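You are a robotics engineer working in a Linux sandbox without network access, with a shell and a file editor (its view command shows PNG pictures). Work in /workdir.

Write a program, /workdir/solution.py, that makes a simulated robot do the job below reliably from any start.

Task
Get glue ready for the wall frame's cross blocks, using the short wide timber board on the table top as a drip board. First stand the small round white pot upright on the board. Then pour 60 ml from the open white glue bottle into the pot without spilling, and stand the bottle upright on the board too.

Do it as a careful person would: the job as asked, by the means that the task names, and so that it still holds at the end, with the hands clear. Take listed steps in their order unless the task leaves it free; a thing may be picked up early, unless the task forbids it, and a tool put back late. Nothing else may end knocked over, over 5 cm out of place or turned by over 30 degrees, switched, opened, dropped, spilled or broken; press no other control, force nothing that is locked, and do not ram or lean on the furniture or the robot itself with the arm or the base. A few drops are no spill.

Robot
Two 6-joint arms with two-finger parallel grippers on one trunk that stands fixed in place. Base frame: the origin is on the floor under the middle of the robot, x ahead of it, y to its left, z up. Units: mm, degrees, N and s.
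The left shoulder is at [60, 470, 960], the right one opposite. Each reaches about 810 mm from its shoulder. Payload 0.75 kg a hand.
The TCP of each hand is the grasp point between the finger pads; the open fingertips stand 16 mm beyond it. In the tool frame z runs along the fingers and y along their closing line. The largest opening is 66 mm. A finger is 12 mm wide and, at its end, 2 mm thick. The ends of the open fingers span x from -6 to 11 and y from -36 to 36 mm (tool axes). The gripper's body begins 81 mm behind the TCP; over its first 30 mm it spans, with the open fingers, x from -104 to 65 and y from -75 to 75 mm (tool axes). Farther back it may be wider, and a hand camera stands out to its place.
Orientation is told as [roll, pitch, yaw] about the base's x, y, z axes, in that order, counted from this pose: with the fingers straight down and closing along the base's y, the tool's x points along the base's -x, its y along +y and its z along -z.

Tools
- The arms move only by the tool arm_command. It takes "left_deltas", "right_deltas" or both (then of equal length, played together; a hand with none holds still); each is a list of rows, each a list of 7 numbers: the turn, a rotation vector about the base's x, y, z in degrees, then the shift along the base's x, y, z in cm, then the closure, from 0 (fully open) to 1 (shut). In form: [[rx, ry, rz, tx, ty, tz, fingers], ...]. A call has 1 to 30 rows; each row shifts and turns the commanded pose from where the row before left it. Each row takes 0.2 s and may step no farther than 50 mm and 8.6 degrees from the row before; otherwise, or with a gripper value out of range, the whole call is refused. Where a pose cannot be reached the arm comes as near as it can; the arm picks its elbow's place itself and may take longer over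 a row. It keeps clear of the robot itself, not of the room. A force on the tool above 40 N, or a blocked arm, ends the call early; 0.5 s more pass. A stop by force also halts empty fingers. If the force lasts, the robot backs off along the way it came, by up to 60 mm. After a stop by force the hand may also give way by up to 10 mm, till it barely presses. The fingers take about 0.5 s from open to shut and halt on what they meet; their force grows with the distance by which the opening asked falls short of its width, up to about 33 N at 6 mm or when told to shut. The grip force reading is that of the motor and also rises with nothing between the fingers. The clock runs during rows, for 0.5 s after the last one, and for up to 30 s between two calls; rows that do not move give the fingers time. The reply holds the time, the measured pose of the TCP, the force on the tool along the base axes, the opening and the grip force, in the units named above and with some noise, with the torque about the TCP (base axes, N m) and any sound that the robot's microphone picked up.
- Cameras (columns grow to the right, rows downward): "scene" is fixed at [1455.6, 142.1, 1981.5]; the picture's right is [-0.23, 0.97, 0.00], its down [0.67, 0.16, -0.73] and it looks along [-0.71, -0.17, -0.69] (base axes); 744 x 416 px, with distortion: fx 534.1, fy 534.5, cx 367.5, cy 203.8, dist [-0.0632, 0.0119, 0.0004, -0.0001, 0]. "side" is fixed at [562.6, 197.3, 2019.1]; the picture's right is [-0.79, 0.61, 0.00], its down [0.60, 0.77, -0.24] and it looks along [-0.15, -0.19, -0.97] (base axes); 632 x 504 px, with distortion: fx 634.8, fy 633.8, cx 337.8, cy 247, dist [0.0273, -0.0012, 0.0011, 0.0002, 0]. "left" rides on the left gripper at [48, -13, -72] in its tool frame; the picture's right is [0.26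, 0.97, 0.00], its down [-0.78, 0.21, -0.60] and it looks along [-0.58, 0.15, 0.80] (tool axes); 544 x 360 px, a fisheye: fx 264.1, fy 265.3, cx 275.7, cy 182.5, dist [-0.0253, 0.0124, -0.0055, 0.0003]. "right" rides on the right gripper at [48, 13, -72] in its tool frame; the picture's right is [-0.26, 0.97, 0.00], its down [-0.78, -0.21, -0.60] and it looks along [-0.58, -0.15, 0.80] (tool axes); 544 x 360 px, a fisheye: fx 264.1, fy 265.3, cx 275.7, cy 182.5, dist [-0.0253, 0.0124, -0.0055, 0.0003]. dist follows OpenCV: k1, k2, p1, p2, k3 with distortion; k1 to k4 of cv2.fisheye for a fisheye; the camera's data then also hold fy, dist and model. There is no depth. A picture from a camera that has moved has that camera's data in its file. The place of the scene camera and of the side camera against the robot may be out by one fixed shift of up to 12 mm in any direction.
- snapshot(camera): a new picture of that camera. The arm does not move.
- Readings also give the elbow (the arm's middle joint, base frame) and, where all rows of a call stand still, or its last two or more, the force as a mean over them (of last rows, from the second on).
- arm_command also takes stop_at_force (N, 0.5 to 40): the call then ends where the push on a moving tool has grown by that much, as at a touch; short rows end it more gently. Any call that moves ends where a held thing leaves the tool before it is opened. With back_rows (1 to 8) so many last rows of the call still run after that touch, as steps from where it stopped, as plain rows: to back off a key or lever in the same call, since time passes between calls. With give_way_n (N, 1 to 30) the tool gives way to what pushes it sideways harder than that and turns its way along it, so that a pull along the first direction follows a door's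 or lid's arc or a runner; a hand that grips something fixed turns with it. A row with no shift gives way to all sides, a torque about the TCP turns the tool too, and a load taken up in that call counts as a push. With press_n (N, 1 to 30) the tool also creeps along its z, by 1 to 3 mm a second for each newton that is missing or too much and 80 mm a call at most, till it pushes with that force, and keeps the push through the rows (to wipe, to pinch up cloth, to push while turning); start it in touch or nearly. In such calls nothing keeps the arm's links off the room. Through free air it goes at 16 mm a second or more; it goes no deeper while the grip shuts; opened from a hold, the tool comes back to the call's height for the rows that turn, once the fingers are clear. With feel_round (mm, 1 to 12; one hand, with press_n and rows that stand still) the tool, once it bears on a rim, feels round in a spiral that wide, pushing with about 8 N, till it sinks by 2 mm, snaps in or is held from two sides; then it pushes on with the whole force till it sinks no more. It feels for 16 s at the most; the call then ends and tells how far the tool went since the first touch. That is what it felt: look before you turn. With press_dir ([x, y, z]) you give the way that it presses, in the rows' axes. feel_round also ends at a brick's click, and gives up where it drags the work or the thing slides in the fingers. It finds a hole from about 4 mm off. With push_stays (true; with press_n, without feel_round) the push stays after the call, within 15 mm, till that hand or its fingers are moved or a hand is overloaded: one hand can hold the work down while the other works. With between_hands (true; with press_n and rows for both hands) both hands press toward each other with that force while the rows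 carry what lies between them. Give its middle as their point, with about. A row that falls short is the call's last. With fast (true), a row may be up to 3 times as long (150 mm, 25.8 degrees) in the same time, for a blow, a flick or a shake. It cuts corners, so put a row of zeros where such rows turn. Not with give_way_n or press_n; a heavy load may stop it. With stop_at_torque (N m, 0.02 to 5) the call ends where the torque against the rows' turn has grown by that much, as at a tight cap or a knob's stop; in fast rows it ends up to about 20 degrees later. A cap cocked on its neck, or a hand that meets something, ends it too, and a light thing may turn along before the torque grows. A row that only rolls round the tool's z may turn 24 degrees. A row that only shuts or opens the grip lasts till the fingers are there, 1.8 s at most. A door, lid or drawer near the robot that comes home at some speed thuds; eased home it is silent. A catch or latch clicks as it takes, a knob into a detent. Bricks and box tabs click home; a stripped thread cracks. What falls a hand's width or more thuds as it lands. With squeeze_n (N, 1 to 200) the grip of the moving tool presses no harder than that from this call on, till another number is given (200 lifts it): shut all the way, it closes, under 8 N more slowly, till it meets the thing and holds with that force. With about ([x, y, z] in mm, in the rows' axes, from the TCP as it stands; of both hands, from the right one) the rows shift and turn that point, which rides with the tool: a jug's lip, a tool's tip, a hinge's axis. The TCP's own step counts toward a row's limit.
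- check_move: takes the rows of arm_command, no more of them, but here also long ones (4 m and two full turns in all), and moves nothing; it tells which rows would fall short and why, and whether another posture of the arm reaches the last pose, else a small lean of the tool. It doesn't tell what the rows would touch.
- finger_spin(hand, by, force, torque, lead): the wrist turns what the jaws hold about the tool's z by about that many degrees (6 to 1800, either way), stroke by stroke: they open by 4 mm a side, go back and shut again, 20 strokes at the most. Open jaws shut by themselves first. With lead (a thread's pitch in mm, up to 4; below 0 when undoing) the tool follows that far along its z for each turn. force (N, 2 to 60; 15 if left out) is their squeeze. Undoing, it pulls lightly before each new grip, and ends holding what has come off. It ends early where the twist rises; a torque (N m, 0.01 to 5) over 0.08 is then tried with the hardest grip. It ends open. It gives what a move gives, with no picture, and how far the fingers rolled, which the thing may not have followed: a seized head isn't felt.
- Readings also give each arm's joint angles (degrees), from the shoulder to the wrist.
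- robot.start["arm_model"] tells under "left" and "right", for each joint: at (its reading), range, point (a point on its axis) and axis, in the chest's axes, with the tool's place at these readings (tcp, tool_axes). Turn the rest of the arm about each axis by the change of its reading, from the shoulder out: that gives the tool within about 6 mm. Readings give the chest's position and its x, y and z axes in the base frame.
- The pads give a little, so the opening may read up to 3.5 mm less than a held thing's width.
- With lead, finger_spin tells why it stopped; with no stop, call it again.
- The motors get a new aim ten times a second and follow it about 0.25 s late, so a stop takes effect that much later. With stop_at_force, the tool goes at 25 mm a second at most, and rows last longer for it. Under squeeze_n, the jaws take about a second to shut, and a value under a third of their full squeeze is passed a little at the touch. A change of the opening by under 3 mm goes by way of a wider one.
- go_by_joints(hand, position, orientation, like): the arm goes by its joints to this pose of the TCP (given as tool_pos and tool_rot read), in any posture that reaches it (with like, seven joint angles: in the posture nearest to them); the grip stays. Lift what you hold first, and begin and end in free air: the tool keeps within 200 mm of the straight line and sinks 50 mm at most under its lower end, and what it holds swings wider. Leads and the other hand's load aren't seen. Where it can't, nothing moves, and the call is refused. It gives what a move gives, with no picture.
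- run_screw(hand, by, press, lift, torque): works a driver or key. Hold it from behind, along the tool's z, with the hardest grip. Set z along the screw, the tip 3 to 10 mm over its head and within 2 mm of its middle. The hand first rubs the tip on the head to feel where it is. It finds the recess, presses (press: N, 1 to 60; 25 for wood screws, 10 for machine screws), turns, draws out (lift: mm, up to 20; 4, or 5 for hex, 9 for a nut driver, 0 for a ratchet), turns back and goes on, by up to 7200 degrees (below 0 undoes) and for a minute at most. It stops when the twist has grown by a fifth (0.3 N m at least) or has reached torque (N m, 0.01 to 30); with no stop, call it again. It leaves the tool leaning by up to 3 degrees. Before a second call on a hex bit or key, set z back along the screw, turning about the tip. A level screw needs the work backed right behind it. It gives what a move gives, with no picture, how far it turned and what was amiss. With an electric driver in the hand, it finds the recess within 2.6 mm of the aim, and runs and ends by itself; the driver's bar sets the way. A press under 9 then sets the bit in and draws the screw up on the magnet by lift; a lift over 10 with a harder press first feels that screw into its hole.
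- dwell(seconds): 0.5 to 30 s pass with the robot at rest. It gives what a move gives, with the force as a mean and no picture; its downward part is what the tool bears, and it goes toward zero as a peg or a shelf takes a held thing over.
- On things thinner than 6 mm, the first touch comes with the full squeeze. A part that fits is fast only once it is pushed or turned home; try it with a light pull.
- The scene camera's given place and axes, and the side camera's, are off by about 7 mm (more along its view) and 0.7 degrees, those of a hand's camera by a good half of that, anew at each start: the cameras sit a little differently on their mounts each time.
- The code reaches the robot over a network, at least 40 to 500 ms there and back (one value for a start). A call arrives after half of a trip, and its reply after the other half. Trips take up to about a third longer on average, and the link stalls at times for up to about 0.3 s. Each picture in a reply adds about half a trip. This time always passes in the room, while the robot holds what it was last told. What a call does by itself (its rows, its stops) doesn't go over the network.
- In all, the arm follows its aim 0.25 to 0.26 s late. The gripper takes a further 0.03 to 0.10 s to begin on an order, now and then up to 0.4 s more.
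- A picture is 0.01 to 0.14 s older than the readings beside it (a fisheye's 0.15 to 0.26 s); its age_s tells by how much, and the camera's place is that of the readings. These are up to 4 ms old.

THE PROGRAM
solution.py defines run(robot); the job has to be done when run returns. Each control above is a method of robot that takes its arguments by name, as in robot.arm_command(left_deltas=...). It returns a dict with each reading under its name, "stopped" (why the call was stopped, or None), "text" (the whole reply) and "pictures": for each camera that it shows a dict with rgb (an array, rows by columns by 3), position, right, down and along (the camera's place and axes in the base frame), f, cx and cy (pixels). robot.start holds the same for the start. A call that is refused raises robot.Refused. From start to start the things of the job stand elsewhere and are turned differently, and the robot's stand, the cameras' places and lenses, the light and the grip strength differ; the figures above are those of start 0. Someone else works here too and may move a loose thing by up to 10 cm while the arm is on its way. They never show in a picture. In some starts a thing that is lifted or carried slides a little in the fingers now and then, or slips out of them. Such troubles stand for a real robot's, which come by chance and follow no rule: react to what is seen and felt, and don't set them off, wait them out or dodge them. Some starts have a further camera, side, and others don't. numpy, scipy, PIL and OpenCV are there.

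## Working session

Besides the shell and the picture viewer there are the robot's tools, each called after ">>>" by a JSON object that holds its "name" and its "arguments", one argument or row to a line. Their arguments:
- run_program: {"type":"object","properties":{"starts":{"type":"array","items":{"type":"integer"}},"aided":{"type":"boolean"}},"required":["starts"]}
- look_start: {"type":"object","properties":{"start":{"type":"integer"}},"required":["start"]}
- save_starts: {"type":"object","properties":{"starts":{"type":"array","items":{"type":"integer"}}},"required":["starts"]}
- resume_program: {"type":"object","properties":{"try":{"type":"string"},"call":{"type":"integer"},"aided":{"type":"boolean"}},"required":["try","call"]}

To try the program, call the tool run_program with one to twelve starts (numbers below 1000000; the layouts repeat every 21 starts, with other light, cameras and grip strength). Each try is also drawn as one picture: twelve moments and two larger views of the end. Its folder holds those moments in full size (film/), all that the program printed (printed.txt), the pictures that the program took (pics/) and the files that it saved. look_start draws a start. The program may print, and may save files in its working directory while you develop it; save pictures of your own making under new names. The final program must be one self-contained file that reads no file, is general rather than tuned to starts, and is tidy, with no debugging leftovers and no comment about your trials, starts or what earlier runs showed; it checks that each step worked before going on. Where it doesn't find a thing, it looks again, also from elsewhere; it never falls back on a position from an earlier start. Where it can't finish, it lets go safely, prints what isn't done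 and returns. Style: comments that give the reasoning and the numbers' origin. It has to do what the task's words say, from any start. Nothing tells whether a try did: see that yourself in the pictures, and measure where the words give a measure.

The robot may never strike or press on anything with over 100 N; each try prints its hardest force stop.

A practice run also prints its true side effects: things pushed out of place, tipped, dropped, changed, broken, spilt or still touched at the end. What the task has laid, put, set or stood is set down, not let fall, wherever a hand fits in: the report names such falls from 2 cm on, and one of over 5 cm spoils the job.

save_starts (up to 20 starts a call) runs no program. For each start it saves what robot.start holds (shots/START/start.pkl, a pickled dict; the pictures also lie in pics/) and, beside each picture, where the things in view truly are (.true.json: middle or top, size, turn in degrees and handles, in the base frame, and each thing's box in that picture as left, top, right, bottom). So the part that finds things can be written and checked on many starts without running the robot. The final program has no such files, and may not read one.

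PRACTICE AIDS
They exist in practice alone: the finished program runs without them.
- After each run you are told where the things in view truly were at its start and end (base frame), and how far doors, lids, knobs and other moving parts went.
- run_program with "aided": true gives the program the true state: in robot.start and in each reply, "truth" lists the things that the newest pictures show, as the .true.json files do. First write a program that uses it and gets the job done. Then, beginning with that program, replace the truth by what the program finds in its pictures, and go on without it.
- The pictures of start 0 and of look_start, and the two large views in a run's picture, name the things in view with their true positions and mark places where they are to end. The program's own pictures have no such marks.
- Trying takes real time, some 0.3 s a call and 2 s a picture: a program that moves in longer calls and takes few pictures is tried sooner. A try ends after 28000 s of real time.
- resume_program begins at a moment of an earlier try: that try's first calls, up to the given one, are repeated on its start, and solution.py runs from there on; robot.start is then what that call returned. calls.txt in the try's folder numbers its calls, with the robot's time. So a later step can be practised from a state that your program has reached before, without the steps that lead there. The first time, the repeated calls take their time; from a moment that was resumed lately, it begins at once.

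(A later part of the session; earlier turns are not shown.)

```bash
cd /workdir/dev; cat src/c_arm.py
```

```text
# ---------------------------------------------------------------- the arms

# From the robot's arm model. Joints here are: azimuth, lean of the upper arm, bend of the elbow (0 is straight),
# and the wrist's swivel, bend and roll.
UPPER_ARM, FOREARM, WRIST_TO_TCP, ELBOW_OFFSET = 305.7, 300.0, 200.0, 11.25
# From shoulder to wrist. Near the full 606 mm the joints' friction reads as a great force and can stop the arm.
EASY_STRETCH, FAR_STRETCH, LAST_STRETCH = 555.0, 588.0, 598.0
FULL_OPENING = 66.0
CRUISE_Z = BENCH_Z + 270        # the gripper's body hangs up to 100 mm under the TCP, and the bottle is 168 tall
# A joint that reverses stays put until its command has crossed a band of friction. These widths are a little under
# those measured, so that making up for them does not overshoot.
FRICTION_BAND = np.array([0.3, 2.1, 1.0, 0.7, 0.7, 0.7])
SAG = np.array([0.0, -1.2, -0.4, 0.0, 0.0, 0.0])        # the arm's weight sets the bands' middles off by that much
FINGERS_DOWN = np.diag([-1.0, 1.0, -1.0])       # the pose from which the readings count the tool's turn

Held = namedtuple("Held", "thing foot axes")     # the thing's pose is in the tool's frame


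class Arm:
    """One arm and its gripper, moved along straight lines with the joints' friction made up for.

    The hand truly lies up to 30 mm and 8 degrees from where it is read. What the pictures show of that is kept in
    error, which shifts the whole arm, and in tilt, which turns its camera. Both hold while the posture stays similar.
    """

    def __init__(self, robot, side):
        self.robot, self.side = robot, side
        self.inward = 1 if side == "right" else -1      # the way to turn toward the robot's middle
        self.shoulder = np.array(robot.start["chest position"]) + [60.0, -470.0 * self.inward, 0.0]
        self.error, self.tilt = np.zeros(3), np.eye(3)
        self.read(robot.start)
        self.mount = mount_error(View(robot.start["pictures"][side]), self.p, self.R)
        self.guess_command()
        self.closure = 0.0
        self.held = None
        self.seat = None                # the bottle's pose in the own camera's frame, as it sat when it was gripped
        self.slid = 0.0                 # how far it has slid down since
        self.trusted = True             # if not, the bottle is put back and gripped anew

    # Kinematics. All of these take stacks of poses as well.

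    def pose_at(self, q):
        upper, fore = np.radians(q[..., 1]), np.radians(q[..., 1] + q[..., 2])
        out = UPPER_ARM * np.sin(upper) + FOREARM * np.sin(fore)
        up = UPPER_ARM * np.cos(upper) + FOREARM * np.cos(fore)
        forearm = about_z(q[..., 0]) @ about_y(q[..., 1] + q[..., 2])
        R = forearm @ about_z(q[..., 3]) @ about_y(q[..., 4]) @ about_z(q[..., 5])
        return self.shoulder + heading(q[..., 0]) * out[..., None] + UP * up[..., None] + WRIST_TO_TCP * R[..., 2], R

    def wrist(self, p, R):
        return p - WRIST_TO_TCP * R[..., 2] - self.shoulder

    def arm_joints(self, p, R):
        w = self.wrist(p, R)
        bend = np.arccos(np.clip((norm(w)**2 - UPPER_ARM**2 - FOREARM**2) / (2 * UPPER_ARM * FOREARM), -1.0, 1.0))
        sag = np.arctan2(FOREARM * np.sin(bend), UPPER_ARM + FOREARM * np.cos(bend))
        return np.stack([bearing(w), lean(unit(w)) - np.degrees(sag), np.degrees(bend)], -1)

    def solve(self, p, R, swivel):
        """The joints for a pose. Of the wrist's two postures, the one whose swivel is nearer to the given one."""
        q = self.arm_joints(p, R)
        M = np.swapaxes(about_z(q[..., 0]) @ about_y(q[..., 1] + q[..., 2]), -1, -2) @ R
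        way = np.where(np.abs(wrap(bearing(M[..., 2]) - swivel)) <= 90, 1.0, -1.0)[..., None]
        wrist = [bearing(way * M[..., 2]), way[..., 0] * lean(M[..., 2]), bearing(way * M[..., 2, :] * [-1, 1, 0])]
        return np.concatenate([q, np.stack(wrist, -1)], -1)

    def radial(self, p):
        return bearing(p - self.shoulder)

    def strain(self, p, R, swivel):
        """Cost of a pose for the arm; about 1 is still harmless."""
        q, stretch = self.solve(p, R, swivel), norm(self.wrist(p, R))
        swivel, bend, roll = np.moveaxis(np.abs(q[..., 3:]), -1, 0)
        # With the wrist stretched, a small turn of the tool can ask half a turn of its joints.
        return (over(stretch, EASY_STRETCH, 20) + over(stretch, FAR_STRETCH, 2.5) + over(stretch, 260, -30)
                + over(q[..., 1], 72, 4) + over(swivel, 150, 10) + over(roll, 160, 5)
                + over(bend, 90, 8) + over(bend, 15, -3))

    # Readings and commands.

    def read(self, reply):
        self.p = reply[self.side + "_tool_pos"] + self.error
        self.levelled = False           # whether error and tilt have been found since the arm last moved
        self.R = Rotation.from_euler("xyz", reply[self.side + "_tool_rot"], degrees=True).as_matrix() @ FINGERS_DOWN
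        self.width, self.squeeze = reply[self.side + "_gripper_width"], reply[self.side + "_finger_force"]
        # The pose tells the arm's joints more finely than their readings do, but not those of a stretched wrist.
        wrist = np.array(reply[self.side + "_joint angles"][4:]) * [self.inward, 1, self.inward]
        self.joints = np.append(self.arm_joints(self.p, self.R), wrist)

    def correct(self, shift):
        self.error, self.shoulder, self.p = self.error + shift, self.shoulder + shift, self.p + shift

    def guess_command(self):
        """No reading tells the command. It lies within the friction bands, so their middles are the best guess."""
        self.command, self.guessed = self.joints + SAG, True
        self.in_band = np.zeros(6)      # where each command lies in its friction band, from -1 to 1

    def lag(self):
        return self.command - self.joints

    def push(self):
        """How far the command lies under the hand. In free air weight keeps that negative, even on the way down."""
        return self.p[2] - self.pose_at(self.command)[0][2]

    def blocked(self):
        """Whether the hand trails its command by twice what friction and load explain.

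        The wrist counts as a whole: when it is nearly stretched, its swivel and roll trail widely but cancel out.
        """
        turned = norm(turn_of(self.pose_at(self.command)[1] @ self.R.T))
        return np.abs(self.lag()[:3]).max() > 6 or turned > 9 or self.push() > 20

    def settle(self, reply, command):
        """Take in the reply to a command. Tells whether the arm got to its end."""
        lag = self.lag()
        before = self.joints  # DEV
        self.read(reply)
        done = not reply["stopped"] and "out of reach" not in reply["text"]
        if done:
            self.in_band = np.clip(self.in_band + 2 * (command - self.joints - lag) / FRICTION_BAND, -1, 1)
            self.command = command
        else:       # the rest of the command is dropped
            note("STOP", self.side, reply["stopped"], self.p, reply[self.side + "_contact_force"], self.joints)  # DEV
            self.guess_command()
        trace("play", self.side, before, self.joints, self.command, self.in_band, reply, bool(self.held))  # DEV
        if self.held and self.width < 1:
            name, self.held = self.held.thing.name, None
            raise Trouble(f"the {name} slipped out of the fingers")
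        return done

    def play(self, commands, patience=6):
        """Run through joint commands as rows of arm_command."""
        commands = np.vstack([self.command, commands])
        p, R = self.pose_at(commands)
        # A row may step 50 mm and 8.6 degrees.
        size = np.maximum(norm(np.diff(p, axis=0)) / 45, norm(turn_of(R[1:] @ np.swapaxes(R[:-1], 1, 2))) / 8)
        steps = [np.linspace(a, b, max(math.ceil(n), 1) + 1)[1:] for a, b, n in zip(commands, commands[1:], size)]
        commands = np.vstack([self.command, *steps])
        for first in range(0, len(commands) - 1, 30):
            part = commands[first:first + 31]
            p, R = self.pose_at(part)
            rows = np.column_stack([turn_of(R[1:] @ np.swapaxes(R[:-1], 1, 2)), np.diff(p, axis=0) / 10,
                                    np.full(len(part) - 1, self.closure)])
            reply = self.robot.arm_command(**{self.side + "_deltas": rows.tolist()})
            if self.settle(reply, part[-1]):
                continue
            # With the elbow bent by under 40 degrees, friction alone can read as the 40 N that stop the arm. Nothing on
            # the bench is heavy enough to resist like that. A brisk move gets through, so go on from two rows ahead.
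            if patience and "force" in (reply["stopped"] or "") and self.joints[2] < 40:
                ahead = first + np.argmin(norm(part - self.joints)) + 2
                return self.play(commands[min(ahead, len(commands) - 1):], patience - 1)
            return False
        return True

    def hop(self, command):
        """Go to a joint command by the joints. Unlike rows, this passes a stretched wrist and sets the command anew."""
        p, R = self.pose_at(command)
        like = np.insert(command + [0, -ELBOW_OFFSET, ELBOW_OFFSET, 0, 0, 0], 2, 0.0)
        like[::2] *= self.inward
        rpy = Rotation.from_matrix(R @ FINGERS_DOWN).as_euler("xyz", degrees=True)
        try:
            reply = self.robot.go_by_joints(hand=self.side, position=(p - self.error).tolist(),
                                            orientation=rpy.tolist(), like=like.tolist())
        except self.robot.Refused as why:  # DEV
            note("hop refused", self.joints, command, str(why))  # DEV
            return self.play([command])  # DEV
        except self.robot.Refused:      # it finds no way near the end of the arm's reach; rows come as near as they can
            return self.play([command])
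        self.guessed = False
        return self.settle(reply, command)

    def follow(self, path):
        """Lead the joints along a path. Each one that reverses gets its command led across its friction band."""
        if self.guessed:        # make the guess true, which moves nothing; a wrong one would pass for a touch later on
            self.guess_command()
            self.hop(self.command)
        commands, in_band, last = [], self.in_band, self.joints
        for q in path:
            # The command crosses by four times the wanted move, so that a tiny move cannot throw a joint far.
            in_band, last = np.clip(in_band + 8 * (q - last) / FRICTION_BAND, -1, 1), q
            commands.append(self.command + q - self.joints + (in_band - self.in_band) * FRICTION_BAND / 2)
        bends = np.array([self.command[4]] + [command[4] for command in commands])
        stretched = (np.minimum(np.abs(bends[1:]), np.abs(bends[:-1])) < 6) | (bends[1:] * bends[:-1] < 0)
        for by_joints, group in itertools.groupby(zip(stretched, commands), key=lambda pair: pair[0]):
            part = [command for _, command in group]
            if not (self.hop(part[-1]) if by_joints else self.play(part)):
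                return False
        return True

    def path_to(self, p, R, swivel, speed):
        """Joints that take the TCP along a straight line, easing in and out, while the wrist's joints turn evenly."""
        goal = self.solve(p, R, swivel)
        goal[3:] = np.clip(goal[3:], [-174, -104, -174], [174, 125, 174])       # the wrist's ranges
        if norm(self.wrist(p, R)) > LAST_STRETCH + 4:
            raise Trouble(f"the {self.side} arm cannot reach the place")
        # A row takes 0.2 s. At 100 mm/s the joints turn by up to 6 degrees a row.
        rows = max(norm(p - self.p) / 0.2, np.abs(goal - self.joints).max() / 0.06) / speed
        t = np.linspace(0, 1, math.ceil(rows) + 2)[1:, None]
        share = (t + t * t * (3 - 2 * t)) / 2
        path = self.joints + share * (goal - self.joints)
        for _ in range(10):
            path[:, :3] += 0.6 * (self.arm_joints(self.p + share * (p - self.p), self.pose_at(path)[1]) - path[:, :3])
        return path

    def move(self, p, R, swivel=None, speed=90.0, within=8.0):
        """Go to a pose at about speed (mm/s), and correct until the reading is within so many mm of it."""
        stops = 0
        for _ in range(5):
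            if not self.follow(self.path_to(p, R, self.joints[3] if swivel is None else swivel, speed)):
                stops += 1
                if stops == 3:
                    raise Trouble(f"something stops the {self.side} arm")
            elif norm(p - self.p) < within and norm(turn_of(R @ self.R.T)) < max(within / 2, 2):
                return
            elif self.blocked():
                self.play([self.joints + SAG])
                raise Trouble(f"the {self.side} hand has run into something")
        note("miss", self.side, p - self.p, turn_of(R @ self.R.T))  # DEV
        if norm(p - self.p) > within + 10 or norm(turn_of(R @ self.R.T)) > within / 2 + 8:
            raise Trouble(f"the {self.side} arm does not get to its place")

    def shift(self, by, **options):
        self.move(self.p + by, self.R, **options)

    def drawn_in(self, p, R, stretch):
        """p, drawn level toward the shoulder until the arm is stretched no more than that."""
        while norm(self.wrist(p, R)) > stretch and norm(self.wrist(p, R) * FLAT) > 50:
            p = p - 2 * unit(self.wrist(p, R) * FLAT)
        return p

    def travel(self, p, R, swivel, within=8.0):
        """Take the empty hand to a pose by way of the cruising height, where it does all its turning."""
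        if norm(p - self.p) > 70 or norm(turn_of(R @ self.R.T)) > 30:
            self.correct(-self.error)
            self.tilt = np.eye(3)
            if self.p[2] < CRUISE_Z - 30:
                overhead = self.drawn_in(self.p * FLAT + CRUISE_Z * UP, self.R, EASY_STRETCH)
                self.move(overhead, self.R, speed=140, within=30)
            if p[2] < CRUISE_Z - 10:
                overhead = self.drawn_in(p * FLAT + CRUISE_Z * UP, R, EASY_STRETCH)
                self.move(overhead, R, swivel, speed=140, within=30)
        self.move(p, R, swivel, speed=120, within=within)

    def park(self):
        """Fingers down, in front of the own shoulder and short of the bench."""
        self.travel(self.shoulder + [240.0, 0.0, 210.0], tool_axes(0.0, 90.0), 0.0, within=30)

    def roll(self, angle, per_row):
        """Turn the last joint alone, so that the others stay where friction holds them."""
        steps = np.linspace(0, angle, math.ceil(abs(angle) / per_row) + 1)[1:]
        return self.follow(self.joints + np.outer(steps, np.eye(6)[5]))

    def tipping(self):
        """How far the tool is rolled to its right about its fingers, from closing level with the camera underneath."""
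        return np.degrees(np.arctan2(self.R[2, 1], -self.R[2, 0]))

    def rise(self, by):
        """Go up by that much, and as little back as the arm's reach allows."""
        self.move(self.drawn_in(self.p + by * UP, self.R, FAR_STRETCH), self.R, speed=60, within=12)

    def open_to(self, width):
        """Set the fingers and give them time to get there."""
        self.closure, self.held = 1 - width / FULL_OPENING, None
        self.play([self.command] * 2)

    def view(self):
        return View(self.robot.snapshot(camera=self.side)["pictures"][self.side], self)

    # Holding a thing.

    def grip(self, thing, foot, axes):
        """Shut on a thing that has this pose in the tool's frame."""
        self.open_to(0)
        note("width", self.width)  # DEV
        if not thing.grip_widths[0] < self.width < thing.grip_widths[1]:
            raise Trouble(f"the fingers did not close on the {thing.name}")
        if thing is BOTTLE:
            view, foot_at, axes_at = self.view(), self.p + self.tilt.T @ self.R @ foot, self.tilt.T @ self.R @ axes
            drop = collar_drop(view, foot_at, axes_at) or 0.0
            if drop > 8:        # good grips read up to 2
                raise Trouble("the fingers are too high on the bottle or too short of it")
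            self.seat = view.axes @ (foot_at - drop * axes_at[:, 2] - view.eye), view.axes @ axes_at
        self.held, self.slid, self.trusted = Held(thing, foot, axes), 0.0, True

    def carried(self):
        """The pose of the held thing."""
        return self.p + self.R @ self.held.foot, self.R @ self.held.axes

    def follow_slide(self):
        """Follow up a slide of the held bottle. The hand's own camera tells that to about 3 mm."""
        view = self.view()
        slid = collar_drop(view, view.eye + self.seat[0] @ view.axes, view.axes.T @ self.seat[1])
        if slid is not None and abs(slid - self.slid) > 3:
            self.held = self.held._replace(foot=self.held.foot - (slid - self.slid) * self.held.axes[:, 2])
            self.slid = slid

    def holds_badly(self):
        """Whether the fingers have got near the bottle's shoulder, where it would slip out, or have lost their hold."""
        loose = self.width < BOTTLE.grip_widths[0] or self.squeeze < 8      # a sound grip reads 18 to 33 N
        return self.held.thing is BOTTLE and (abs(self.slid) > 12 or loose or not self.trusted)

    def check_hold(self):
        self.follow_slide()
        if self.holds_badly():
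            raise Trouble("the bottle has slid in the fingers")

    def carry(self, foot, R, swivel=None, **options):
        """Bring the held thing's foot to a point, or as near as the arm reaches, with the tool at R."""
        self.move(self.drawn_in(foot - R @ self.held.foot, R, LAST_STRETCH), R, swivel, **options)

    def touch_down(self, gap, sure):
        """Lower the held thing, which hangs about gap over its support, until that bears it.

        The part of the way that is sure to be free goes at once, the rest in steps of 5 mm. A hand that friction holds
        stops sinking too, so there has to be a push as well: 6 mm of it press with about 4 N.
        """
        line, R, lowest = self.p.copy(), self.R, self.p[2] - gap - 35
        stalls, free_lag = 0, self.lag()
        for step in [max(sure, 5)] + [5] * 40:
            z = self.p[2]
            line[2] = z - step
            self.follow(self.path_to(line, R, self.joints[3], 50))
            stalls = stalls + 1 if z - self.p[2] < 1.5 else 0
            trace("sink", self.p[2] - lowest - 35, self.command - self.joints)  # DEV
            if self.push() < -2:
                free_lag = self.lag()
            if self.push() > (6 if stalls > 1 else 20):
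                note("touch at", self.p[2] - lowest - 35, self.push(), free_lag)  # DEV
                self.play([self.joints + free_lag])     # or the hand would drop as it lets go
                return
            if self.p[2] < lowest:
                break
        raise Trouble(f"there is nothing under the {self.held.thing.name} to stand it on")
```

```bash
cd /workdir/dev; python3 build.py dev; cat build.py; cat n.sh; ls; sed -n 20,32p /workdir/runs/058_start404/calls.txt
```

```text
import sys,glob,re
src=''.join(open(f).read() for f in sorted(glob.glob('/workdir/dev/src/*.py')))
open('/workdir/dev/main.py','w').write(src+'\n'+open('/workdir/dev/hook.py').read())
final=''.join(l for l in src.splitlines(True) if not l.rstrip().endswith('# DEV'))
mode=sys.argv[1] if len(sys.argv)>1 else ''
if mode=='dev': open('/workdir/solution.py','w').write(open('/workdir/dev/main.py').read())
if mode=='final': open('/workdir/solution.py','w').write(final)
#!/bin/bash
# short notes
grep -v "update pot #[0-9]* q 0.[4-7]" /workdir/runs/$1/notes.txt | grep -v "pulse\|held 0 bottle #[0-9]* q 0.[345].* yaw .* tilt \[ *-*[01]\.[0-9]* *-*[01]\.[0-9]* *\]" | awk '/ roll /{r++; if(r>3 && $0 !~ /ml [1-9]/) next} {print}' | cut -c1-${2:-170}
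__pycache__
bl.pkl
bl0.py
bl1.py
bl2.py
bl3.py
bl4.py
bl_Lmain_v10_0.pkl
bl_Lmain_v10_1.pkl
bl_Lmain_v11_0.pkl
bl_Lmain_v11_1.pkl
bl_main_v10_0.pkl
bl_main_v10_1.pkl
bl_main_v11_0.pkl
bl_main_v11_1.pkl
bll.pkl
build.py
cal.py
d1.py
draw.py
e1.py
e10.py
e11.py
e12.py
e13.py
e2.py
e3.py
e4.py
e5.py
e6.py
e7.py
e8.py
e9.py
ed.py
f1.py
fake.py
final_v1.py
final_v2.py
g1.py
g2.pkl
g2.py
g3.py
g4.py
h1.py
h10.py
h11.py
h11_0.pkl
h11_1.pkl
h12.py
h2.py
h3.py
h4.py
h5.py
h5_0.pkl
h5_1.pkl
h6.py
h7.py
h7_anch_0.pkl
h7_anch_1.pkl
h7_one_0.pkl
h7_one_1.pkl
h7_rel_0.pkl
h7_rel_1.pkl
h8.py
h9.py
h9_0.pkl
h9_1.pkl
hook.py
inhand.py
k1.py
k1.txt
k2.py
k3.py
l1.py
l2.npy
l2.py
l3.py
lab1.pkl
lab1.py
lab2.py
lab2_0.pkl
lab2_1.pkl
lab3.py
lagstat.py
lay.py
lib.py
list.py
m0.png
m1.png
m2.png
m2.py
m3.png
main.py
main_old.py
main_v10.py
main_v11.py
main_v9.py
mb.png
ml.sh
mont.py
moved.py
ms.png
mv.py
mv2.py
n.sh
o1.py
o2.py
o3.py
o4.py
o5.py
o6.py
own.py
p1.py
pours.pkl
pp.sh
q1.py
q2.py
r1.txt
r2.txt
reach.py
reg.py
reg2.py
rp.py
s1.py
s1.txt
sh.py
showlog.py
sink.py
sink2.py
src
src_bak10
src_bak11
src_bak3
src_bak4
src_bak5
src_bak6
src_bak7
src_bak8
src_bak9
t.py
t2.py
t3.py
t4.py
t5.py
tr.py
u.py
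v.png
v2.png
vision.py
vol.py
w.png
wd.py
wd2.py
x1.py
z.py
20 42.5 s snapshot
21 48.6 s arm_command
22 49.7 s arm_command
23 50.9 s arm_command
24 52.6 s arm_command
25 54.9 s arm_command
26 59.3 s arm_command
27 59.3 s snapshot
28 59.4 s snapshot
29 70.7 s arm_command
30 70.8 s snapshot
31 73.4 s arm_command
32 73.5 s snapshot
```

>>> {"name": "resume_program", "arguments": {
  "try": "058_start404",
  "call": 26,
  "aided": true
}}

```text
start 404: the program ran to its end; ended at 346 s after 204 calls; force stops 0; side effects: none; picture: runs/059_start404/film.png
truly, at the start (base frame, mm): glue pot middle [693.0, -114.0, 923.0], turned -175.0 degrees; dusty timber offcut middle [540.0, 72.0, 919.0], turned -90.0 degrees; glue bottle middle [571.0, 257.0, 984.0], turned -83.0 degrees
truly, at the end (base frame, mm): glue pot middle [541.0, 19.0, 961.0], turned -126.0 degrees; dusty timber offcut middle [540.0, 72.0, 919.0], turned -90.0 degrees; glue bottle middle [545.0, 134.0, 1022.0], turned -15.0 degrees
truly, parts that move: clamp screw turns from 0 (shut) to 5400 (open) degrees: 0 at the start, 0 to 0 on the way, 0 at the end
Trouble: the pot stood too far off to be lifted.
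Done: pot and bottle stand on the board, with 59 ml of glue in the pot.
```

```bash
cd /workdir/dev; ./n.sh 059_start404 220 | head -40
```

```text
[61] mount [-3. -2.  7.] 0.94
[61] mount [3. 0. 1.] 0.94
[61] located board [-5.3  4.1  0. ] [0.29]
[61] located pot [-5.7  2.7  0. ] [0.46]
[61] located bottle [0.2 2.4 0. ] [0.24, 0.19, 0.16, 0.34]
[72] inspect [0.55, 0.55, 0.55, 0.55] board #6 q 0.47 err [14.5 11.8  5.3] yaw 2.9 tilt [-4.7 -0.7]
[72] aim [29.9 -9.1 21.8]
[75] inspect [0.5, 0.5, 0.5, 0.49] board #7 q 0.43 err [-2.6  8.2  1.5] yaw 2.98 tilt [ 0.8 -0.3]
[75] aim [ 0.5 -8.3 -6.4]
[86] inspect [0.56, 0.55] pot #8 q 0.42 err [-0.3 -0.7  5.7] yaw  tilt [ 1.1 -0.6]
[86] aim [ 9.6  4.5 -0.7]
[86] plan pot 35 -1 12.82
[97] short 34.0 [-4.8  2.5 -0.5] 792.67
[99] confirm pot #10 q 0.44 err [-4.1  0.4  1.9] yaw  tilt [ 0.2 -0.3]
[103] drawing 3.0 [706.9 -91.2 949.9] (array([711., -52., 897.]), -137.0, 17)
[110] TROUBLE the pot stood too far off to be lifted
[126] located board [-5.3  4.1  0. ] [0.44, 0.44]
[126] located pot [-5.9  2.9  0. ] [0.43]
[126] located bottle [2.3 2.8 0. ] [0.35, 0.35, 0.35, 0.34, 0.18, 0.51, 0.51]
[137] inspect [0.55, 0.55, 0.55] board #13 q 0.48 err [15.9 13.3  4.9] yaw 2.81 tilt [-4.8 -0.3]
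[137] aim [ 34.2 -16.1  19.8]
[139] inspect [0.49, 0.49, 0.48, 0.48] board #14 q 0.42 err [-2.9  7.8  0.8] yaw 2.89 tilt [ 0.7 -0.7]
[139] aim [  6.3 -11.1  -1.7]
[148] inspect [0.6, 0.6, 0.6] pot #15 q 0.45 err [ 0.  -2.4  4.5] yaw  tilt [ 1.3 -0.4]
[148] aim [ 9.4  7.2 -1.9]
[148] plan pot 40 -1 12.65
[159] short 0.0 [-5.5  2.3  0.3] 739.97
[162] confirm pot #17 q 0.2 err [-2.5  1.   2.4] yaw  tilt [0.5 0.6]
[165] width 7.0
[168] set_down [-119.5   84.8    3.1] lean 0.48 3 slant 0.0 error [-5.5  2.3  0.3] margin 67.5 stretch 555.49
[174] update board #18 q 0.36 err [-10.5   7.4  -0.3] yaw 2.45 tilt [0.2 0. ]
[174] held 0,0 pot #18 q 0.53 err [-7.   6.6 -0.8] yaw  tilt [3.6 1.6]
[174] set_down [-9.8 10.6  1.9] lean 3.78 3 slant 0.0 error [-1.  -0.4 -6.6] margin 70.0 stretch 560.23
[176] update board #19 q 0.37 err [-10.5   6.9  -0.1] yaw 2.54 tilt [ 0.1 -0. ]
[176] held 0,0 pot #19 q 0.54 err [-6.5  4.8 -1.8] yaw  tilt [ 0.4 -0. ]
[176] set_down [0.1 3.6 0.4] lean 0.79 1 slant 5.0 error [-0.6 -4.2 -8.4] margin 68.62 stretch 555.39
[183] touch at -9.84 9.06 [-0.1 -0.2 -0.1  0.3 -0.1 -0.3]
[191] update board #20 q 0.36 err [-10.7   6.3  -0.1] yaw 2.53 tilt [ 0.1 -0. ]
[191] ranged 5.8 0.53
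[191] on board pot #20 q 0.54 err [-8.2  1.3  5.6] yaw  tilt [ 1.4 -0.1]
```

View /workdir/runs/059_start404/film.png

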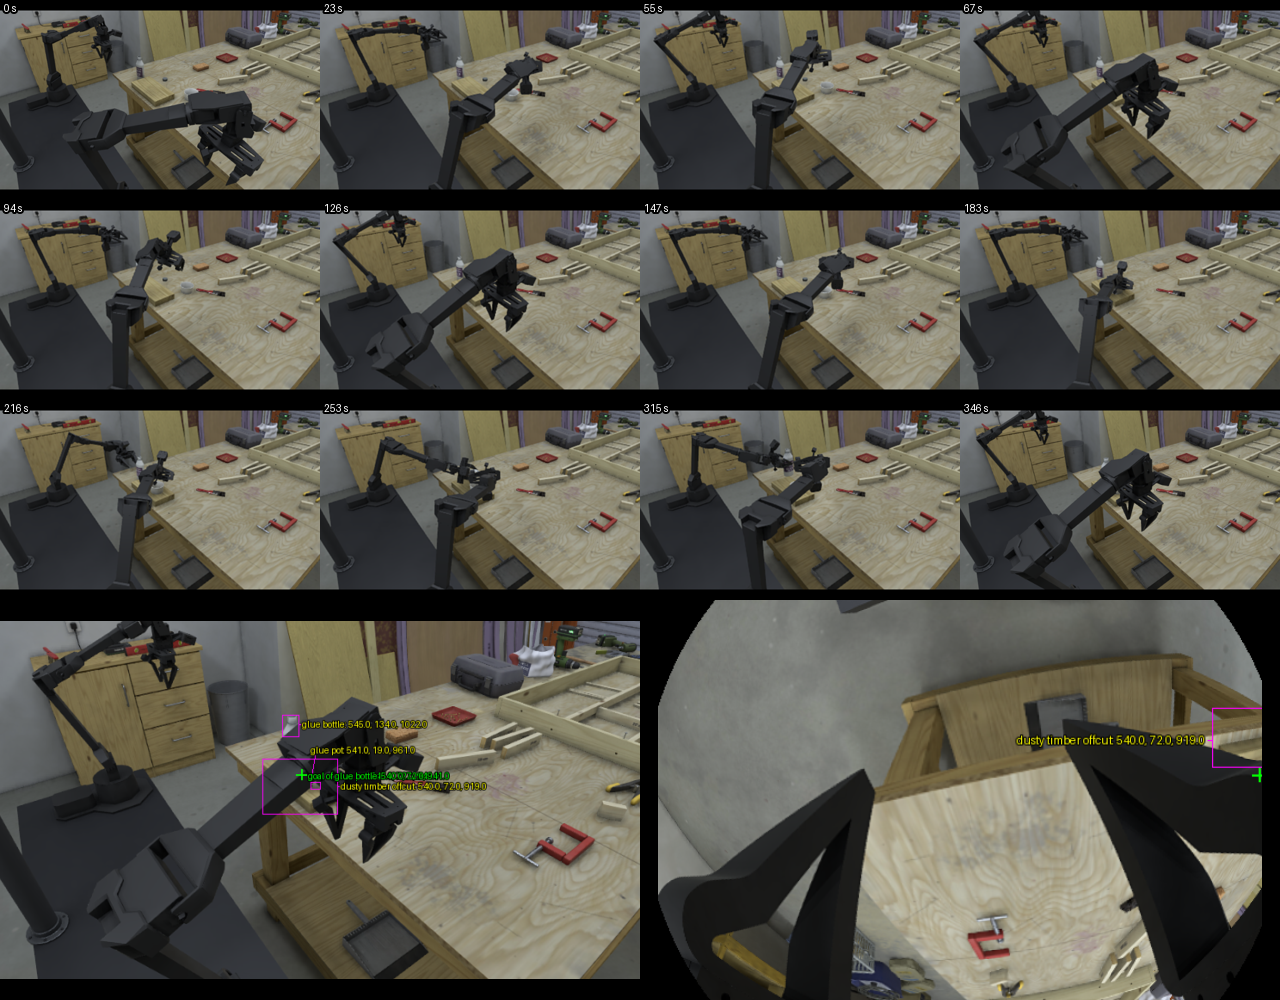

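```bash
cd /workdir/dev; cat hook.py; cat ed.py; cat ml.sh
```

```text
# ---- development only
import pickle as _pk, sys as _sys
np.set_printoptions(precision=1, suppress=True, linewidth=200)
_LOG = dict(shots=[], trace=[], truth={}, time=0.0)
_OUT = _sys.stdout
def note(*a):
    print(f"[{_LOG['time']:.0f}]", *[round(float(x), 2) if isinstance(x, (float, np.floating)) else x for x in a], file=_OUT, flush=True)
    _LOG['trace'].append(('note', len(_LOG['shots']), a))
def trace(*a):
    _LOG['trace'].append(tuple({k: v for k, v in x.items() if k not in ('pictures', 'text', 'truth')} if isinstance(x, dict) else x for x in a))
def true(thing):
    t = _LOG['truth'].get({'pot': 'glue pot', 'bottle': 'glue bottle', 'board': 'dusty timber offcut'}[thing.name])
    if not t: return np.zeros(3), 0.0, 0.0
    return np.array([*t['centre'][:2], t['foot_top_z'][0]]), t['yaw'], t['tilt']
def judge(tag, thing, view, f, pivot=None):
    p, yaw, tilt = true(thing)
    _LOG['trace'].append(('fit', len(_LOG['shots']) - 1, tag, thing.name, view.pivot, view.eye, view.axes, tuple(f), pivot))
    note(tag, thing.name, '#%d' % (len(_LOG['shots']) - 1), 'q', f.quality, 'err', f.foot - p, 'yaw', '' if thing is POT else wrap(bearing(f.axes[:, 0]) - yaw, 180.), 'tilt', turn_of(f.tilt)[:2])
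class _Proxy:
    def __init__(s, robot):
        s.r = robot; s.start = dict(robot.start); s.Refused = robot.Refused
        if len(s.start.get('pictures', {})) < 3:      # resumed
            pics = {}
            for c in ('left', 'right', 'scene', 'side'):
                try: pics.update(robot.snapshot(camera=c)['pictures'])
                except robot.Refused: pass
            s.start = dict(robot.dwell(seconds=0.5)); s.start['pictures'] = pics
        s.take(s.start); s.last = s.start
    def take(s, r):
        for t in r.get('truth', []): _LOG['truth'][t['name']] = t
        if 'time' in r: _LOG['time'] = r['time']; s.last = r
        for c, p in r.get('pictures', {}).items():
            q = dict(p); q['rgb'] = cv2.imencode('.png', p['rgb'])[1]
            _LOG['shots'].append(dict(cam=c, pic=q, truth=dict(_LOG['truth']), r={k: v for k, v in s.last.items() if k not in ('pictures', 'text', 'truth', 'arm_model')}))
        extra = [l for l in r.get('text', '').split('\n') if not l.startswith(('left_', 'right_', 'chest', 'time', 'stop')) and l and 'joints allow' not in l] if 'time' in r else []
        if extra: note('TEXT', extra)
        return r
    def __getattr__(s, name):
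        return lambda **kw: s.take(getattr(s.r, name)(**kw))
if 'run' in globals():
    _run = run
    def run(robot):
        global _OUT
        _OUT = open('notes.txt', 'w')
        try: _run(_Proxy(robot))
        except Trouble as t: print('TROUBLE', t); note('TROUBLE', str(t))
        finally: _pk.dump(_LOG, open('log.pkl', 'wb'))
def sub(f,a,b):
    f='/workdir/dev/src/'+f; s=open(f).read(); assert s.count(a)==1,(f,s.count(a),a); open(f,'w').write(s.replace(a,b))
cd /workdir/runs; for r in $@; do [ -f $r/notes.txt ] && echo "$r: $(grep -E 'runs at| ML |pulse' $r/notes.txt | awk '/runs at/{printf "[%s ml %.0f] ",$5,$7} / ML /{printf "%.1f ",$3} /pulse/{printf "(%.1f) ",$3}')"; done
```

```bash
cd /workdir/dev; cat src/b_vision.py
```

```text
# ---------------------------------------------------------------- pictures

# Kinds of contour: the thing is paler or yellower than what lies behind it, any step, any step but the label's border,
# a thin bright or dark line.
PALE, YELLOW, STEP, BARE_STEP, BRIGHT_LINE, DARK_LINE = range(6)


class View:
    """A picture with its camera. Colours are kept as logarithms of ratios, so that light and colour cast cancel."""

    def __init__(self, picture, arm=None):
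        self.lens, self.arm = picture, arm
        self.place_camera()
        self.size = np.array(picture["rgb"].shape[1::-1])
        # Adding 6 grey levels keeps the grain of dark parts from blowing up in the ratios.
        r, g, b = cv2.split(cv2.GaussianBlur(picture["rgb"].astype(np.float32), (0, 0), 0.6) + 6.0)
        grey = (r + g + b) / 3
        self.layers = np.log(np.dstack([grey, (r + g) / (2 * b), r / g]))
        self.smooth = cv2.GaussianBlur(self.layers, (0, 0), 0.8)
        # The robot is nearly black. Wide black patches and their borders tell nothing about the things.
        dark = (grey < 0.36 * np.percentile(grey, 90)).astype(np.uint8)
        dark = cv2.morphologyEx(dark, cv2.MORPH_OPEN, np.ones((6, 6), np.uint8))
        self.free = 1.0 - cv2.dilate(dark, np.ones((7, 7), np.uint8)).astype(np.float32)
        # The purple label's border runs just inside the bottle's outline and is four times as strong, so it is damped.
        self.label = (self.smooth[..., 2] - self.smooth[..., 1] > 0.12).astype(np.float32)
        self.gain = self.free * (1 - 0.85 * cv2.dilate(self.label, np.ones((3, 3), np.uint8)))
        # The bench's grain stays within 0.07 of its mean hue, and the board lies 0.13 to 0.22 over it. Cut to the span
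        # between the two, the hue shows neither the grain nor the bench's own edge.
        bench = self.project(np.stack(grid(np.arange(520, 900, 15), np.arange(-500, 500, 15), [BENCH_Z]), -1))
        hues = np.append(self.sample(self.smooth, bench)[self.seen(bench) > 0.5, 1], 0.2)
        self.timber = np.clip(self.layers[..., 1] - float(np.median(hues)), 0.02, 0.17)

    def place_camera(self):
        """The camera's pose as given, with what is known of its hand's error taken out. A hand tilts about its TCP."""
        self.pivot = self.eye = np.array(self.lens["position"], float)
        self.axes = np.array([self.lens["right"], self.lens["down"], self.lens["along"]], float)
        if self.arm:
            self.pivot, self.axes = self.arm.p, self.axes @ self.arm.tilt
            eye = self.eye + self.arm.R @ self.arm.mount + self.arm.error
            self.eye = self.pivot + (eye - self.pivot) @ self.arm.tilt

    def project(self, points):
        x, y, z = np.moveaxis((points - self.eye) @ self.axes.T, -1, 0)
        lens, k = self.lens, self.lens["dist"]
        if lens["model"] == "fisheye":
            r = np.hypot(x, y) + 1e-9
            t = np.minimum(np.arctan2(r, z), 1.5)
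            scale = t * (1 + t**2 * (k[0] + t**2 * (k[1] + t**2 * (k[2] + t**2 * k[3])))) / r
            u, v = x * scale, y * scale
        else:
            x, y = x / np.maximum(z, 1.0), y / np.maximum(z, 1.0)
            r2 = np.minimum(x * x + y * y, 2.0)
            scale = 1 + r2 * (k[0] + r2 * (k[1] + r2 * k[4]))
            u = x * scale + 2 * k[2] * x * y + k[3] * (r2 + 2 * x * x)
            v = y * scale + k[2] * (r2 + 2 * y * y) + 2 * k[3] * x * y
        return np.stack([lens["cx"] + lens["f"] * u, lens["cy"] + lens["fy"] * v], -1)

    @staticmethod
    def sample(image, uv):
        rows = uv.reshape(len(uv), -1, 2).astype(np.float32)
        values = cv2.remap(image, rows, None, cv2.INTER_LINEAR, borderMode=cv2.BORDER_REPLICATE)
        return values.reshape(uv.shape[:-1] + image.shape[2:])

    def within(self, uv):
        return np.all((uv > 2) & (uv < self.size - 3), -1)

    def seen(self, uv):
        return self.sample(self.free, uv) * self.within(uv)

    def contrast(self, uv, normal, kinds):
        """Strength of the given kind of contour at each pixel; the normals point out of the thing."""
        step = self.sample(self.layers, uv + normal) - self.sample(self.layers, uv - normal)
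        light, yellow, red = np.moveaxis(step, -1, 0)
        # Shadows change the light but not the colour, so light counts for less.
        any_step = np.sqrt(0.3 * light**2 + yellow**2 + 2 * red**2)
        strength = np.where(kinds == PALE, yellow + 0.15 * np.abs(light), any_step)
        if np.any(kinds == BARE_STEP):
            strength = strength * (1 - (kinds == BARE_STEP) * self.sample(self.label, uv - 3 * normal))
        if np.any(kinds == YELLOW):
            timber = self.sample(self.timber, uv - normal) - self.sample(self.timber, uv + normal)
            strength = np.where(kinds == YELLOW, timber * (1.5 + np.minimum(np.abs(light), 0.5)), strength)
        if np.any(kinds >= BRIGHT_LINE):
            here, a, b = (self.sample(self.layers, uv + k * normal)[..., 0] for k in (0, 2, -2))
            line = np.where(kinds == BRIGHT_LINE, 1, -1) * (here - (a + b) / 2) - 0.25 * np.abs(a - b)
            strength = np.where(kinds >= BRIGHT_LINE, line, strength)
        return np.maximum(strength, 0.0) * self.sample(self.gain, uv) * self.within(uv)


# ---------------------------------------------------------------- the things' outlines

def oval(half_axes, z, count=64):
    t = np.arange(count) * 2 * np.pi / count
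    return np.column_stack([np.stack([np.cos(t), np.sin(t)], -1) * half_axes, np.full(count, z)])


class Sight:
    """Outlines of convex solids as seen from an eye; everything is in the thing's own frame."""

    def __init__(self, eye, middle):
        along = unit(middle - eye)
        right = unit(np.cross(along, [0.01, 0.02, 1.0]))
        self.eye, self.axes = eye, np.array([right, np.cross(along, right), along])

    def flat(self, points):
        d = (points - self.eye) @ self.axes.T
        return (1000 * d[:, :2] / np.maximum(d[:, 2:], 1.0)).astype(np.float32)

    def outline(self, solid, count):
        """Evenly spaced points round the silhouette, and their tangents."""
        uv = self.flat(solid)
        order = cv2.convexHull(uv, returnPoints=False)[:, 0]
        order = np.append(order, order[0])
        run = np.append(0, np.cumsum(norm(np.diff(uv[order], axis=0))))
        at = (np.arange(count) + 0.5) * run[-1] / count
        i = np.searchsorted(run, at) - 1
        edge = solid[order[i + 1]] - solid[order[i]]
        return solid[order[i]] + ((at - run[i]) / (run[i + 1] - run[i]))[:, None] * edge, unit(edge)

    def beside(self, points, solid):
        """Which points lie outside the silhouette of a solid."""
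        hull = cv2.convexHull(self.flat(solid))
        return np.array([cv2.pointPolygonTest(hull, (float(u), float(v)), False) < 0 for u, v in self.flat(points)])


def joined(*parts):
    """One contour (points, tangents, kinds) from parts given as (outline, which points to keep, kind)."""
    pieces = [(points[keep], tangents[keep], np.full(len(points), kind)[keep])
              for (points, tangents), keep, kind in parts]
    return [np.concatenate(column) for column in zip(*pieces)]


def pot_solid():
    return np.vstack([oval(POT_RIM, POT_HEIGHT), oval(POT_FOOT, 0.0)])


def bottle_solid():
    return np.vstack([oval(BOTTLE_HALF, 0.0), oval(BOTTLE_HALF, SHOULDER_Z), oval(NECK_HALF, NECK_Z)])


def board_solid():
    return np.array(list(itertools.product((-0.5, 0.5), (-0.5, 0.5), (0.0, 1.0)))) * BOARD_SIZE


def pot_contour(eye):
    sight = Sight(eye, UP * POT_HEIGHT / 2)
    whole = sight.outline(pot_solid(), 72)
    rim = sight.outline(oval(POT_RIM - POT_WALL / 2, POT_HEIGHT), 72)
    # The outer wall takes the wood's colour by reflection, so only the top is reliably paler than the wood.
    top = whole[0][:, 2] > POT_HEIGHT - 1
    near = rim[0] @ (unit(eye) * FLAT) > 5
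    return joined((whole, top, PALE), (whole, ~top, STEP), (rim, near, BRIGHT_LINE))


def bottle_contour(eye):
    sight = Sight(eye, UP * MOUTH_Z / 2)
    body, neck = bottle_solid(), np.vstack([oval(NECK_HALF, NECK_Z), oval(NECK_HALF, MOUTH_Z)])
    collar = oval(COLLAR_RADIUS, COLLAR_Z)
    wide, narrow, band = sight.outline(body, 100), sight.outline(neck, 36), sight.outline(collar, 36)
    low = wide[0][:, 2] < 10        # the label ends about 20 mm over the foot
    parts = [(wide, low, BARE_STEP), (wide, ~low & sight.beside(wide[0], np.vstack([neck, collar])), STEP),
             (narrow, sight.beside(narrow[0], np.vstack([body, collar])), STEP),
             (band, band[0] @ (eye * FLAT) > 0, DARK_LINE)]
    if eye[2] > MOUTH_Z + 20:
        parts.append((sight.outline(oval(NECK_HALF - 0.5, MOUTH_Z), 36), slice(None), BRIGHT_LINE))
    return joined(*parts)


def tipped_bottle_contour(eye):
    """Seen into its mouth, the bottle is a nest of rings. Only the true outline has the wood's hue behind it."""
    points, tangents, kinds = bottle_contour(eye)
    return points, tangents, np.where((kinds == STEP) | (kinds == BARE_STEP), PALE, kinds)


def board_contour(eye):
    sight, solid = Sight(eye, UP * BOARD_SIZE[2] / 2), board_solid()
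    whole, top = sight.outline(solid, 100), sight.outline(solid[1::2], 100)
    inner = ~sight.beside(top[0] * [1.03, 1.05, 1.0], solid)
    return joined((whole, slice(None), YELLOW), (top, inner, STEP))


# hue: 1 if yellower than the bench, -1 if paler. yaws, pitch: steps of the search, fine enough for fit() to take over.
# grip_widths: what the opening reads with the thing in the fingers.
Thing = namedtuple("Thing", "name solid contour hue yaws pitch grip_widths")
POT = Thing("pot", pot_solid(), pot_contour, -1, (0,), 8, (1.0, 12.0))
BOTTLE = Thing("bottle", bottle_solid(), bottle_contour, -1, (0, 45, 90, 135), 8, (38.0, 50.0))
TIPPED_BOTTLE = BOTTLE._replace(contour=tipped_bottle_contour)
BOARD = Thing("board", board_solid(), board_contour, 1, tuple(range(0, 180, 10)), 16, None)

# foot, axes: the thing's pose. tilt: the turn about the view's pivot by which it appears displaced.
# quality: the share of its contour that lies on a clear edge.
Fit = namedtuple("Fit", "foot axes tilt quality")


# ---------------------------------------------------------------- finding the things

def contour_pixels(view, thing, foot, axes):
    """The contour of a thing at a pose: its points in the thing's frame, pixels, outward normals and kinds."""
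    points, tangents, kinds = thing.contour((view.eye - foot) @ axes)
    uv = view.project(foot + points @ axes.T)
    along = unit(view.project(foot + (points + 0.5 * tangents) @ axes.T) - uv + 1e-9)
    return points, uv, along[:, ::-1] * [1, -1], kinds


def nearest_edges(view, uv, normal, kinds, reach):
    """For each contour pixel, how far along its normal the likeliest edge lies, and a weight for that edge."""
    s = np.arange(-2 * reach - 1, 2 * reach + 1.01, 0.5)
    strength = view.contrast(uv + s[:, None, None] * normal, normal, kinds)
    inner = strength[1:-1]
    # The wood's grain makes steps of up to about 0.06; true contours make 0.1 and more.
    worth = (inner / (inner + 0.12))**2 * np.exp(-0.5 * (s[1:-1, None] / reach)**2)
    worth *= (inner >= strength[:-2]) & (inner >= strength[2:])
    i, j = worth.argmax(0) + 1, np.arange(len(uv))
    a, b, c = strength[i - 1, j], strength[i, j], strength[i + 1, j]
    offset = s[i] + 0.25 * np.clip((a - c) / np.minimum(a - 2 * b + c, -1e-6), -1, 1)
    return offset, (b / (b + 0.06))**2 * (worth.max(0) > 0) * view.seen(uv)


def fit(view, thing, foot, axes, slack, pivot=None, start=None):
    """Fit a thing's contour to the picture, by robust least squares over a shrinking reach.

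    The unknowns are its shift (x, y, z), a tilt (about x, y) about the pivot, and a turn about its own axis.
    slack holds their expected sizes, start a first guess of them.
    """
    pivot = view.pivot if pivot is None else pivot
    slack = np.array(slack, float)
    x = np.zeros(6) if start is None else np.array(start, float)

    def apparent(x):
        tilt = turn([x[3], x[4], 0.0])
        return pivot + tilt @ (foot + x[:3] - pivot), tilt @ axes @ about_z(x[5])

    for reach in (4, 3, 3, 2, 2, 1.5, 1, 1, 1):
        points, uv, normal, kinds = contour_pixels(view, thing, *apparent(x))
        offset, weight = nearest_edges(view, uv, normal, kinds, reach)
        nudged = (apparent(x + dx) for dx in 0.05 * np.eye(6))
        J = np.stack([np.sum((view.project(p + points @ R.T) - uv) * normal, -1) / 0.05 for p, R in nudged], -1)
        step = np.zeros(6)
        for _ in range(4):
            w = weight / (reach**2 + 4 * (offset - J @ step)**2)
            step = np.linalg.solve(J.T @ (J * w[:, None]) + np.diag(slack**-2), J.T @ (w * offset) - x / slack**2)
        x += step
    # A contour that is mostly hidden must not pass on the strength of the little that shows.
    quality = np.sum(weight * np.exp(-0.5 * (offset - J @ step)**2)) / max(view.seen(uv).sum(), 0.6 * len(uv))
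    return Fit(foot + x[:3], axes @ about_z(x[5]), turn([x[3], x[4], 0.0]), quality)


def standing_slack(view):
    """A fixed camera's errors go into the thing's place; a hand is read up to 6 degrees and some mm off."""
    return (25, 25, 10, 4, 4, 25) if view.arm else (15, 15, 0.01, 0.01, 0.01, 25)


def shown(view, found):
    """The pose at which a fitted thing appears in the view."""
    return view.pivot + found.tilt @ (found.foot - view.pivot), found.tilt @ found.axes


def patch_scores(view, thing, feet, axes):
    """How well a patch of the thing's outline and hue stands out (-1 to 1) with its foot at each of feet."""
    eye, middle = (view.eye - feet.mean(0)) @ axes, UP * thing.solid[:, 2].max() / 2
    rim, tangent = Sight(eye, middle).outline(thing.solid, 32)
    out = unit(np.cross(tangent, rim - eye))
    out *= thing.pitch * np.sign(np.sum(out * (rim - middle), -1, keepdims=True))
    uv = view.project(feet[:, None, None] + np.array([rim + out, rim - out, (rim + middle) / 2]) @ axes.T)
    around, *within = np.moveaxis(view.sample(view.smooth, uv), 1, 0)
    steps = [thing.hue * (part - around)[..., 1] for part in within]
    if thing is BOARD:      # a white thing may stand on it
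        step = np.where(steps[1] < -0.1, steps[0], np.minimum(*steps)).clip(-0.02)
    else:                   # against the grey floor a white thing differs in light alone
        step = np.minimum(*[step + 0.2 * np.maximum((part - around)[..., 0], 0) for step, part in zip(steps, within)])
    seen = view.seen(uv).min(1)
    # The things differ from the bench by about 0.2 in hue.
    return np.sum(np.tanh(step / 0.12) * seen, -1) / np.maximum(seen.sum(-1), 0.8 * len(rim))


def track(view, thing, foot, axes, slack, pivot=None, spread=1.0):
    """Fit a thing whose pose is known to about spread times 40 mm, after sliding its contour over the picture."""
    middle = foot + axes[:, 2] * thing.solid[:, 2].max() / 2
    ray = middle - view.eye
    # 15 mm for the place, and 6 degrees for a hand camera's aim. Only from close by does the distance show in the size.
    radius = spread * view.lens["f"] * (15 / norm(ray) + 0.1 if view.arm else 10 / norm(ray) + 0.003)
    slides = np.stack(grid(*[np.arange(-radius, radius, 2.0)] * 2), -1)
    starts = []
    for farther in min(spread, 1) * np.arange(-42, 43, 14) if view.arm else (0.0,):
        shift = farther * unit(ray)
        _, uv, normal, kinds = contour_pixels(view, thing, foot + shift, axes)
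        pixels_per_mm = (view.project(middle + shift + np.eye(3)) - view.project(middle + shift)).T
        strength = view.contrast(uv[::2] + slides[:, None], 1.5 * normal[::2], kinds[::2])
        score = np.mean(strength / (strength + 0.1), 1)
        for _ in range(2):
            slide = slides[score.argmax()]
            starts.append((score.max(), shift + np.linalg.lstsq(pixels_per_mm, slide, rcond=1e-2)[0]))
            score[norm(slides - slide) < 6] = 0
    fits = [fit(view, thing, foot, axes, slack, pivot, np.append(shift, [0, 0, 0]))
            for _, shift in sorted(starts, key=lambda start: -start[0])[:8]]
    return max(fits, key=lambda f: f.quality)


def search(view, thing, centre, span, guesses=()):
    """The likeliest places of a thing that stands within span (x, y) of centre, as (merit, Fit), best first."""
    cell = 96       # within such a cell the outline hardly changes its shape
    steps = np.arange(0, cell, thing.pitch) - cell / 2
    offsets = np.stack(grid(steps, steps, [0]), -1)
    patches = []
    for x, y in zip(*grid(*(np.arange(cell / 2 - half, half, cell) for half in span))):
        feet = centre + [x, y, 0] + offsets
        for axes in about_z(np.array(thing.yaws, float)):
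            scores = patch_scores(view, thing, feet, axes)
            patches.append((scores.max(), feet[scores.argmax()], axes))
    starts = []
    for score, foot, axes in sorted(patches, key=lambda patch: -patch[0]):
        if score > 0.25 and len(starts) < 4 and all(norm(foot - other) > 40 for other, _ in starts):
            starts.append((foot, axes))
    found, slack = [], standing_slack(view)
    for foot, axes in [*starts, *guesses]:
        best = track(view, thing, foot, axes, slack)
        # A patch tells little about the oval's yaw, and a long edge slides along itself: so these get a second go.
        if thing is not POT and best.quality > 0.15:
            place, yaws = best.foot * FLAT + foot * UP, thing.yaws if thing is BOTTLE else (0,)
            again = [track(view, thing, place, best.axes @ about_z(yaw), slack) for yaw in yaws]
            best = max([best, *again], key=lambda f: f.quality)
        p, R = shown(view, best)
        found.append((best.quality * patch_scores(view, thing, p[None], R)[0], best))
    return sorted(found, key=lambda entry: -entry[0])


def mount_error(view, p, R):
    """How far a hand's camera sits from its given place, in the tool's frame. The open fingers show that to 2 mm."""
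    corners = p + np.vstack([FINGER_OUTLINE, FINGER_OUTLINE[::-1] * [1, -1, 1]]) @ R.T
    along = np.linspace(corners[::2], corners[1::2], 17)
    points = along[:-1].reshape(-1, 3)
    out = unit(np.diff(view.project(along), axis=0)).reshape(-1, 2)[:, ::-1] * [-1, 1]
    shifts = np.stack(grid(*[np.arange(-13, 14)] * 3), -1)
    uv = view.project(points - (shifts @ R.T)[:, None])
    outside, inside = (view.sample(view.layers, uv + pixels * out)[..., 0] for pixels in (1.8, -1.8))
    score = np.tanh(2 * (outside - inside)).mean(1)
    note("mount", shifts[score.argmax()], score.max())  # DEV
    # The black fingers score 0.75 and more against floor and bench.
    return shifts[score.argmax()] if score.max() > 0.6 else np.zeros(3)


def collar_drop(view, foot, axes):
    """By how much the collar of a held bottle shows too low for this pose, in the holding hand's own view; or None."""
    eye = (view.eye - foot) @ axes
    out = heading(bearing(eye) + np.linspace(-60, 60, 21))
    drops, aside = grid(np.arange(-24, 75), np.arange(-12, 13))
    ring = COLLAR_RADIUS * out + (np.outer(COLLAR_Z - drops, UP) + np.outer(aside, heading(bearing(eye) + 90)))[:, None]
    across = unit(np.cross(np.cross(UP, out), ring - eye))
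    # The collar is a dark band about 3 mm wide. Fully in view it scores 0.55 and more, the label's letters under 0.3.
    here, a, b = (view.sample(view.smooth, view.project(foot + (ring + mm * across) @ axes.T))[..., 0]
                  for mm in (0, 3, -3))
    dip = np.maximum(np.minimum(a, b) - here, 0)
    score = np.mean(dip / (dip + 0.3), 1)
    note("collar", drops[score.argmax()], aside[score.argmax()], score.max())  # DEV
    return drops[score.argmax()] if score.max() > 0.45 else None


def pot_inside(z):
    """Radius of the pot's inner wall at a height over its foot."""
    return np.interp(z, [POT_FLOOR, POT_HEIGHT], [POT_FLOOR_RADIUS, POT_RIM - POT_WALL])


def glue_volume(view, foot):
    """Millilitres in the pot that stands at foot, from where the cream glue meets its white far wall."""
    toward = heading(bearing(foot - view.eye) + np.linspace(-60, 60, 41))
    # Each track runs from the middle of the floor to the wall, and up it. Negative heights stand for the floor.
    height = np.arange(-25.0, POT_HEIGHT - 3, 0.25)
    z = np.maximum(height, POT_FLOOR)
    radius = pot_inside(z) + np.minimum(height - POT_FLOOR, 0)
    uv = view.project(foot + toward[:, None] * radius[:, None] + z[:, None] * UP)
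    hue = view.sample(view.layers, uv)[..., 1]
    hue -= np.median(hue[:, height > POT_HEIGHT - 10])
    glue = np.percentile(hue, 90)
    if glue < 0.1:          # glue is about 0.25 yellower than the wall
        return 0.0
    # The edge is where the most glue lies below and the least above.
    edge = np.mean(np.sort(height[np.cumsum(hue - glue / 2, axis=1).argmax(1)])[10:-10]) - 0.6
    if edge < POT_FLOOR:    # a puddle that has not reached the wall: too little to measure
        return 1.0
    low, high = pot_inside(POT_FLOOR), pot_inside(edge)
    return max(math.pi * (edge - POT_FLOOR) * (low**2 + low * high + high**2) / 3000, 1.0)
```

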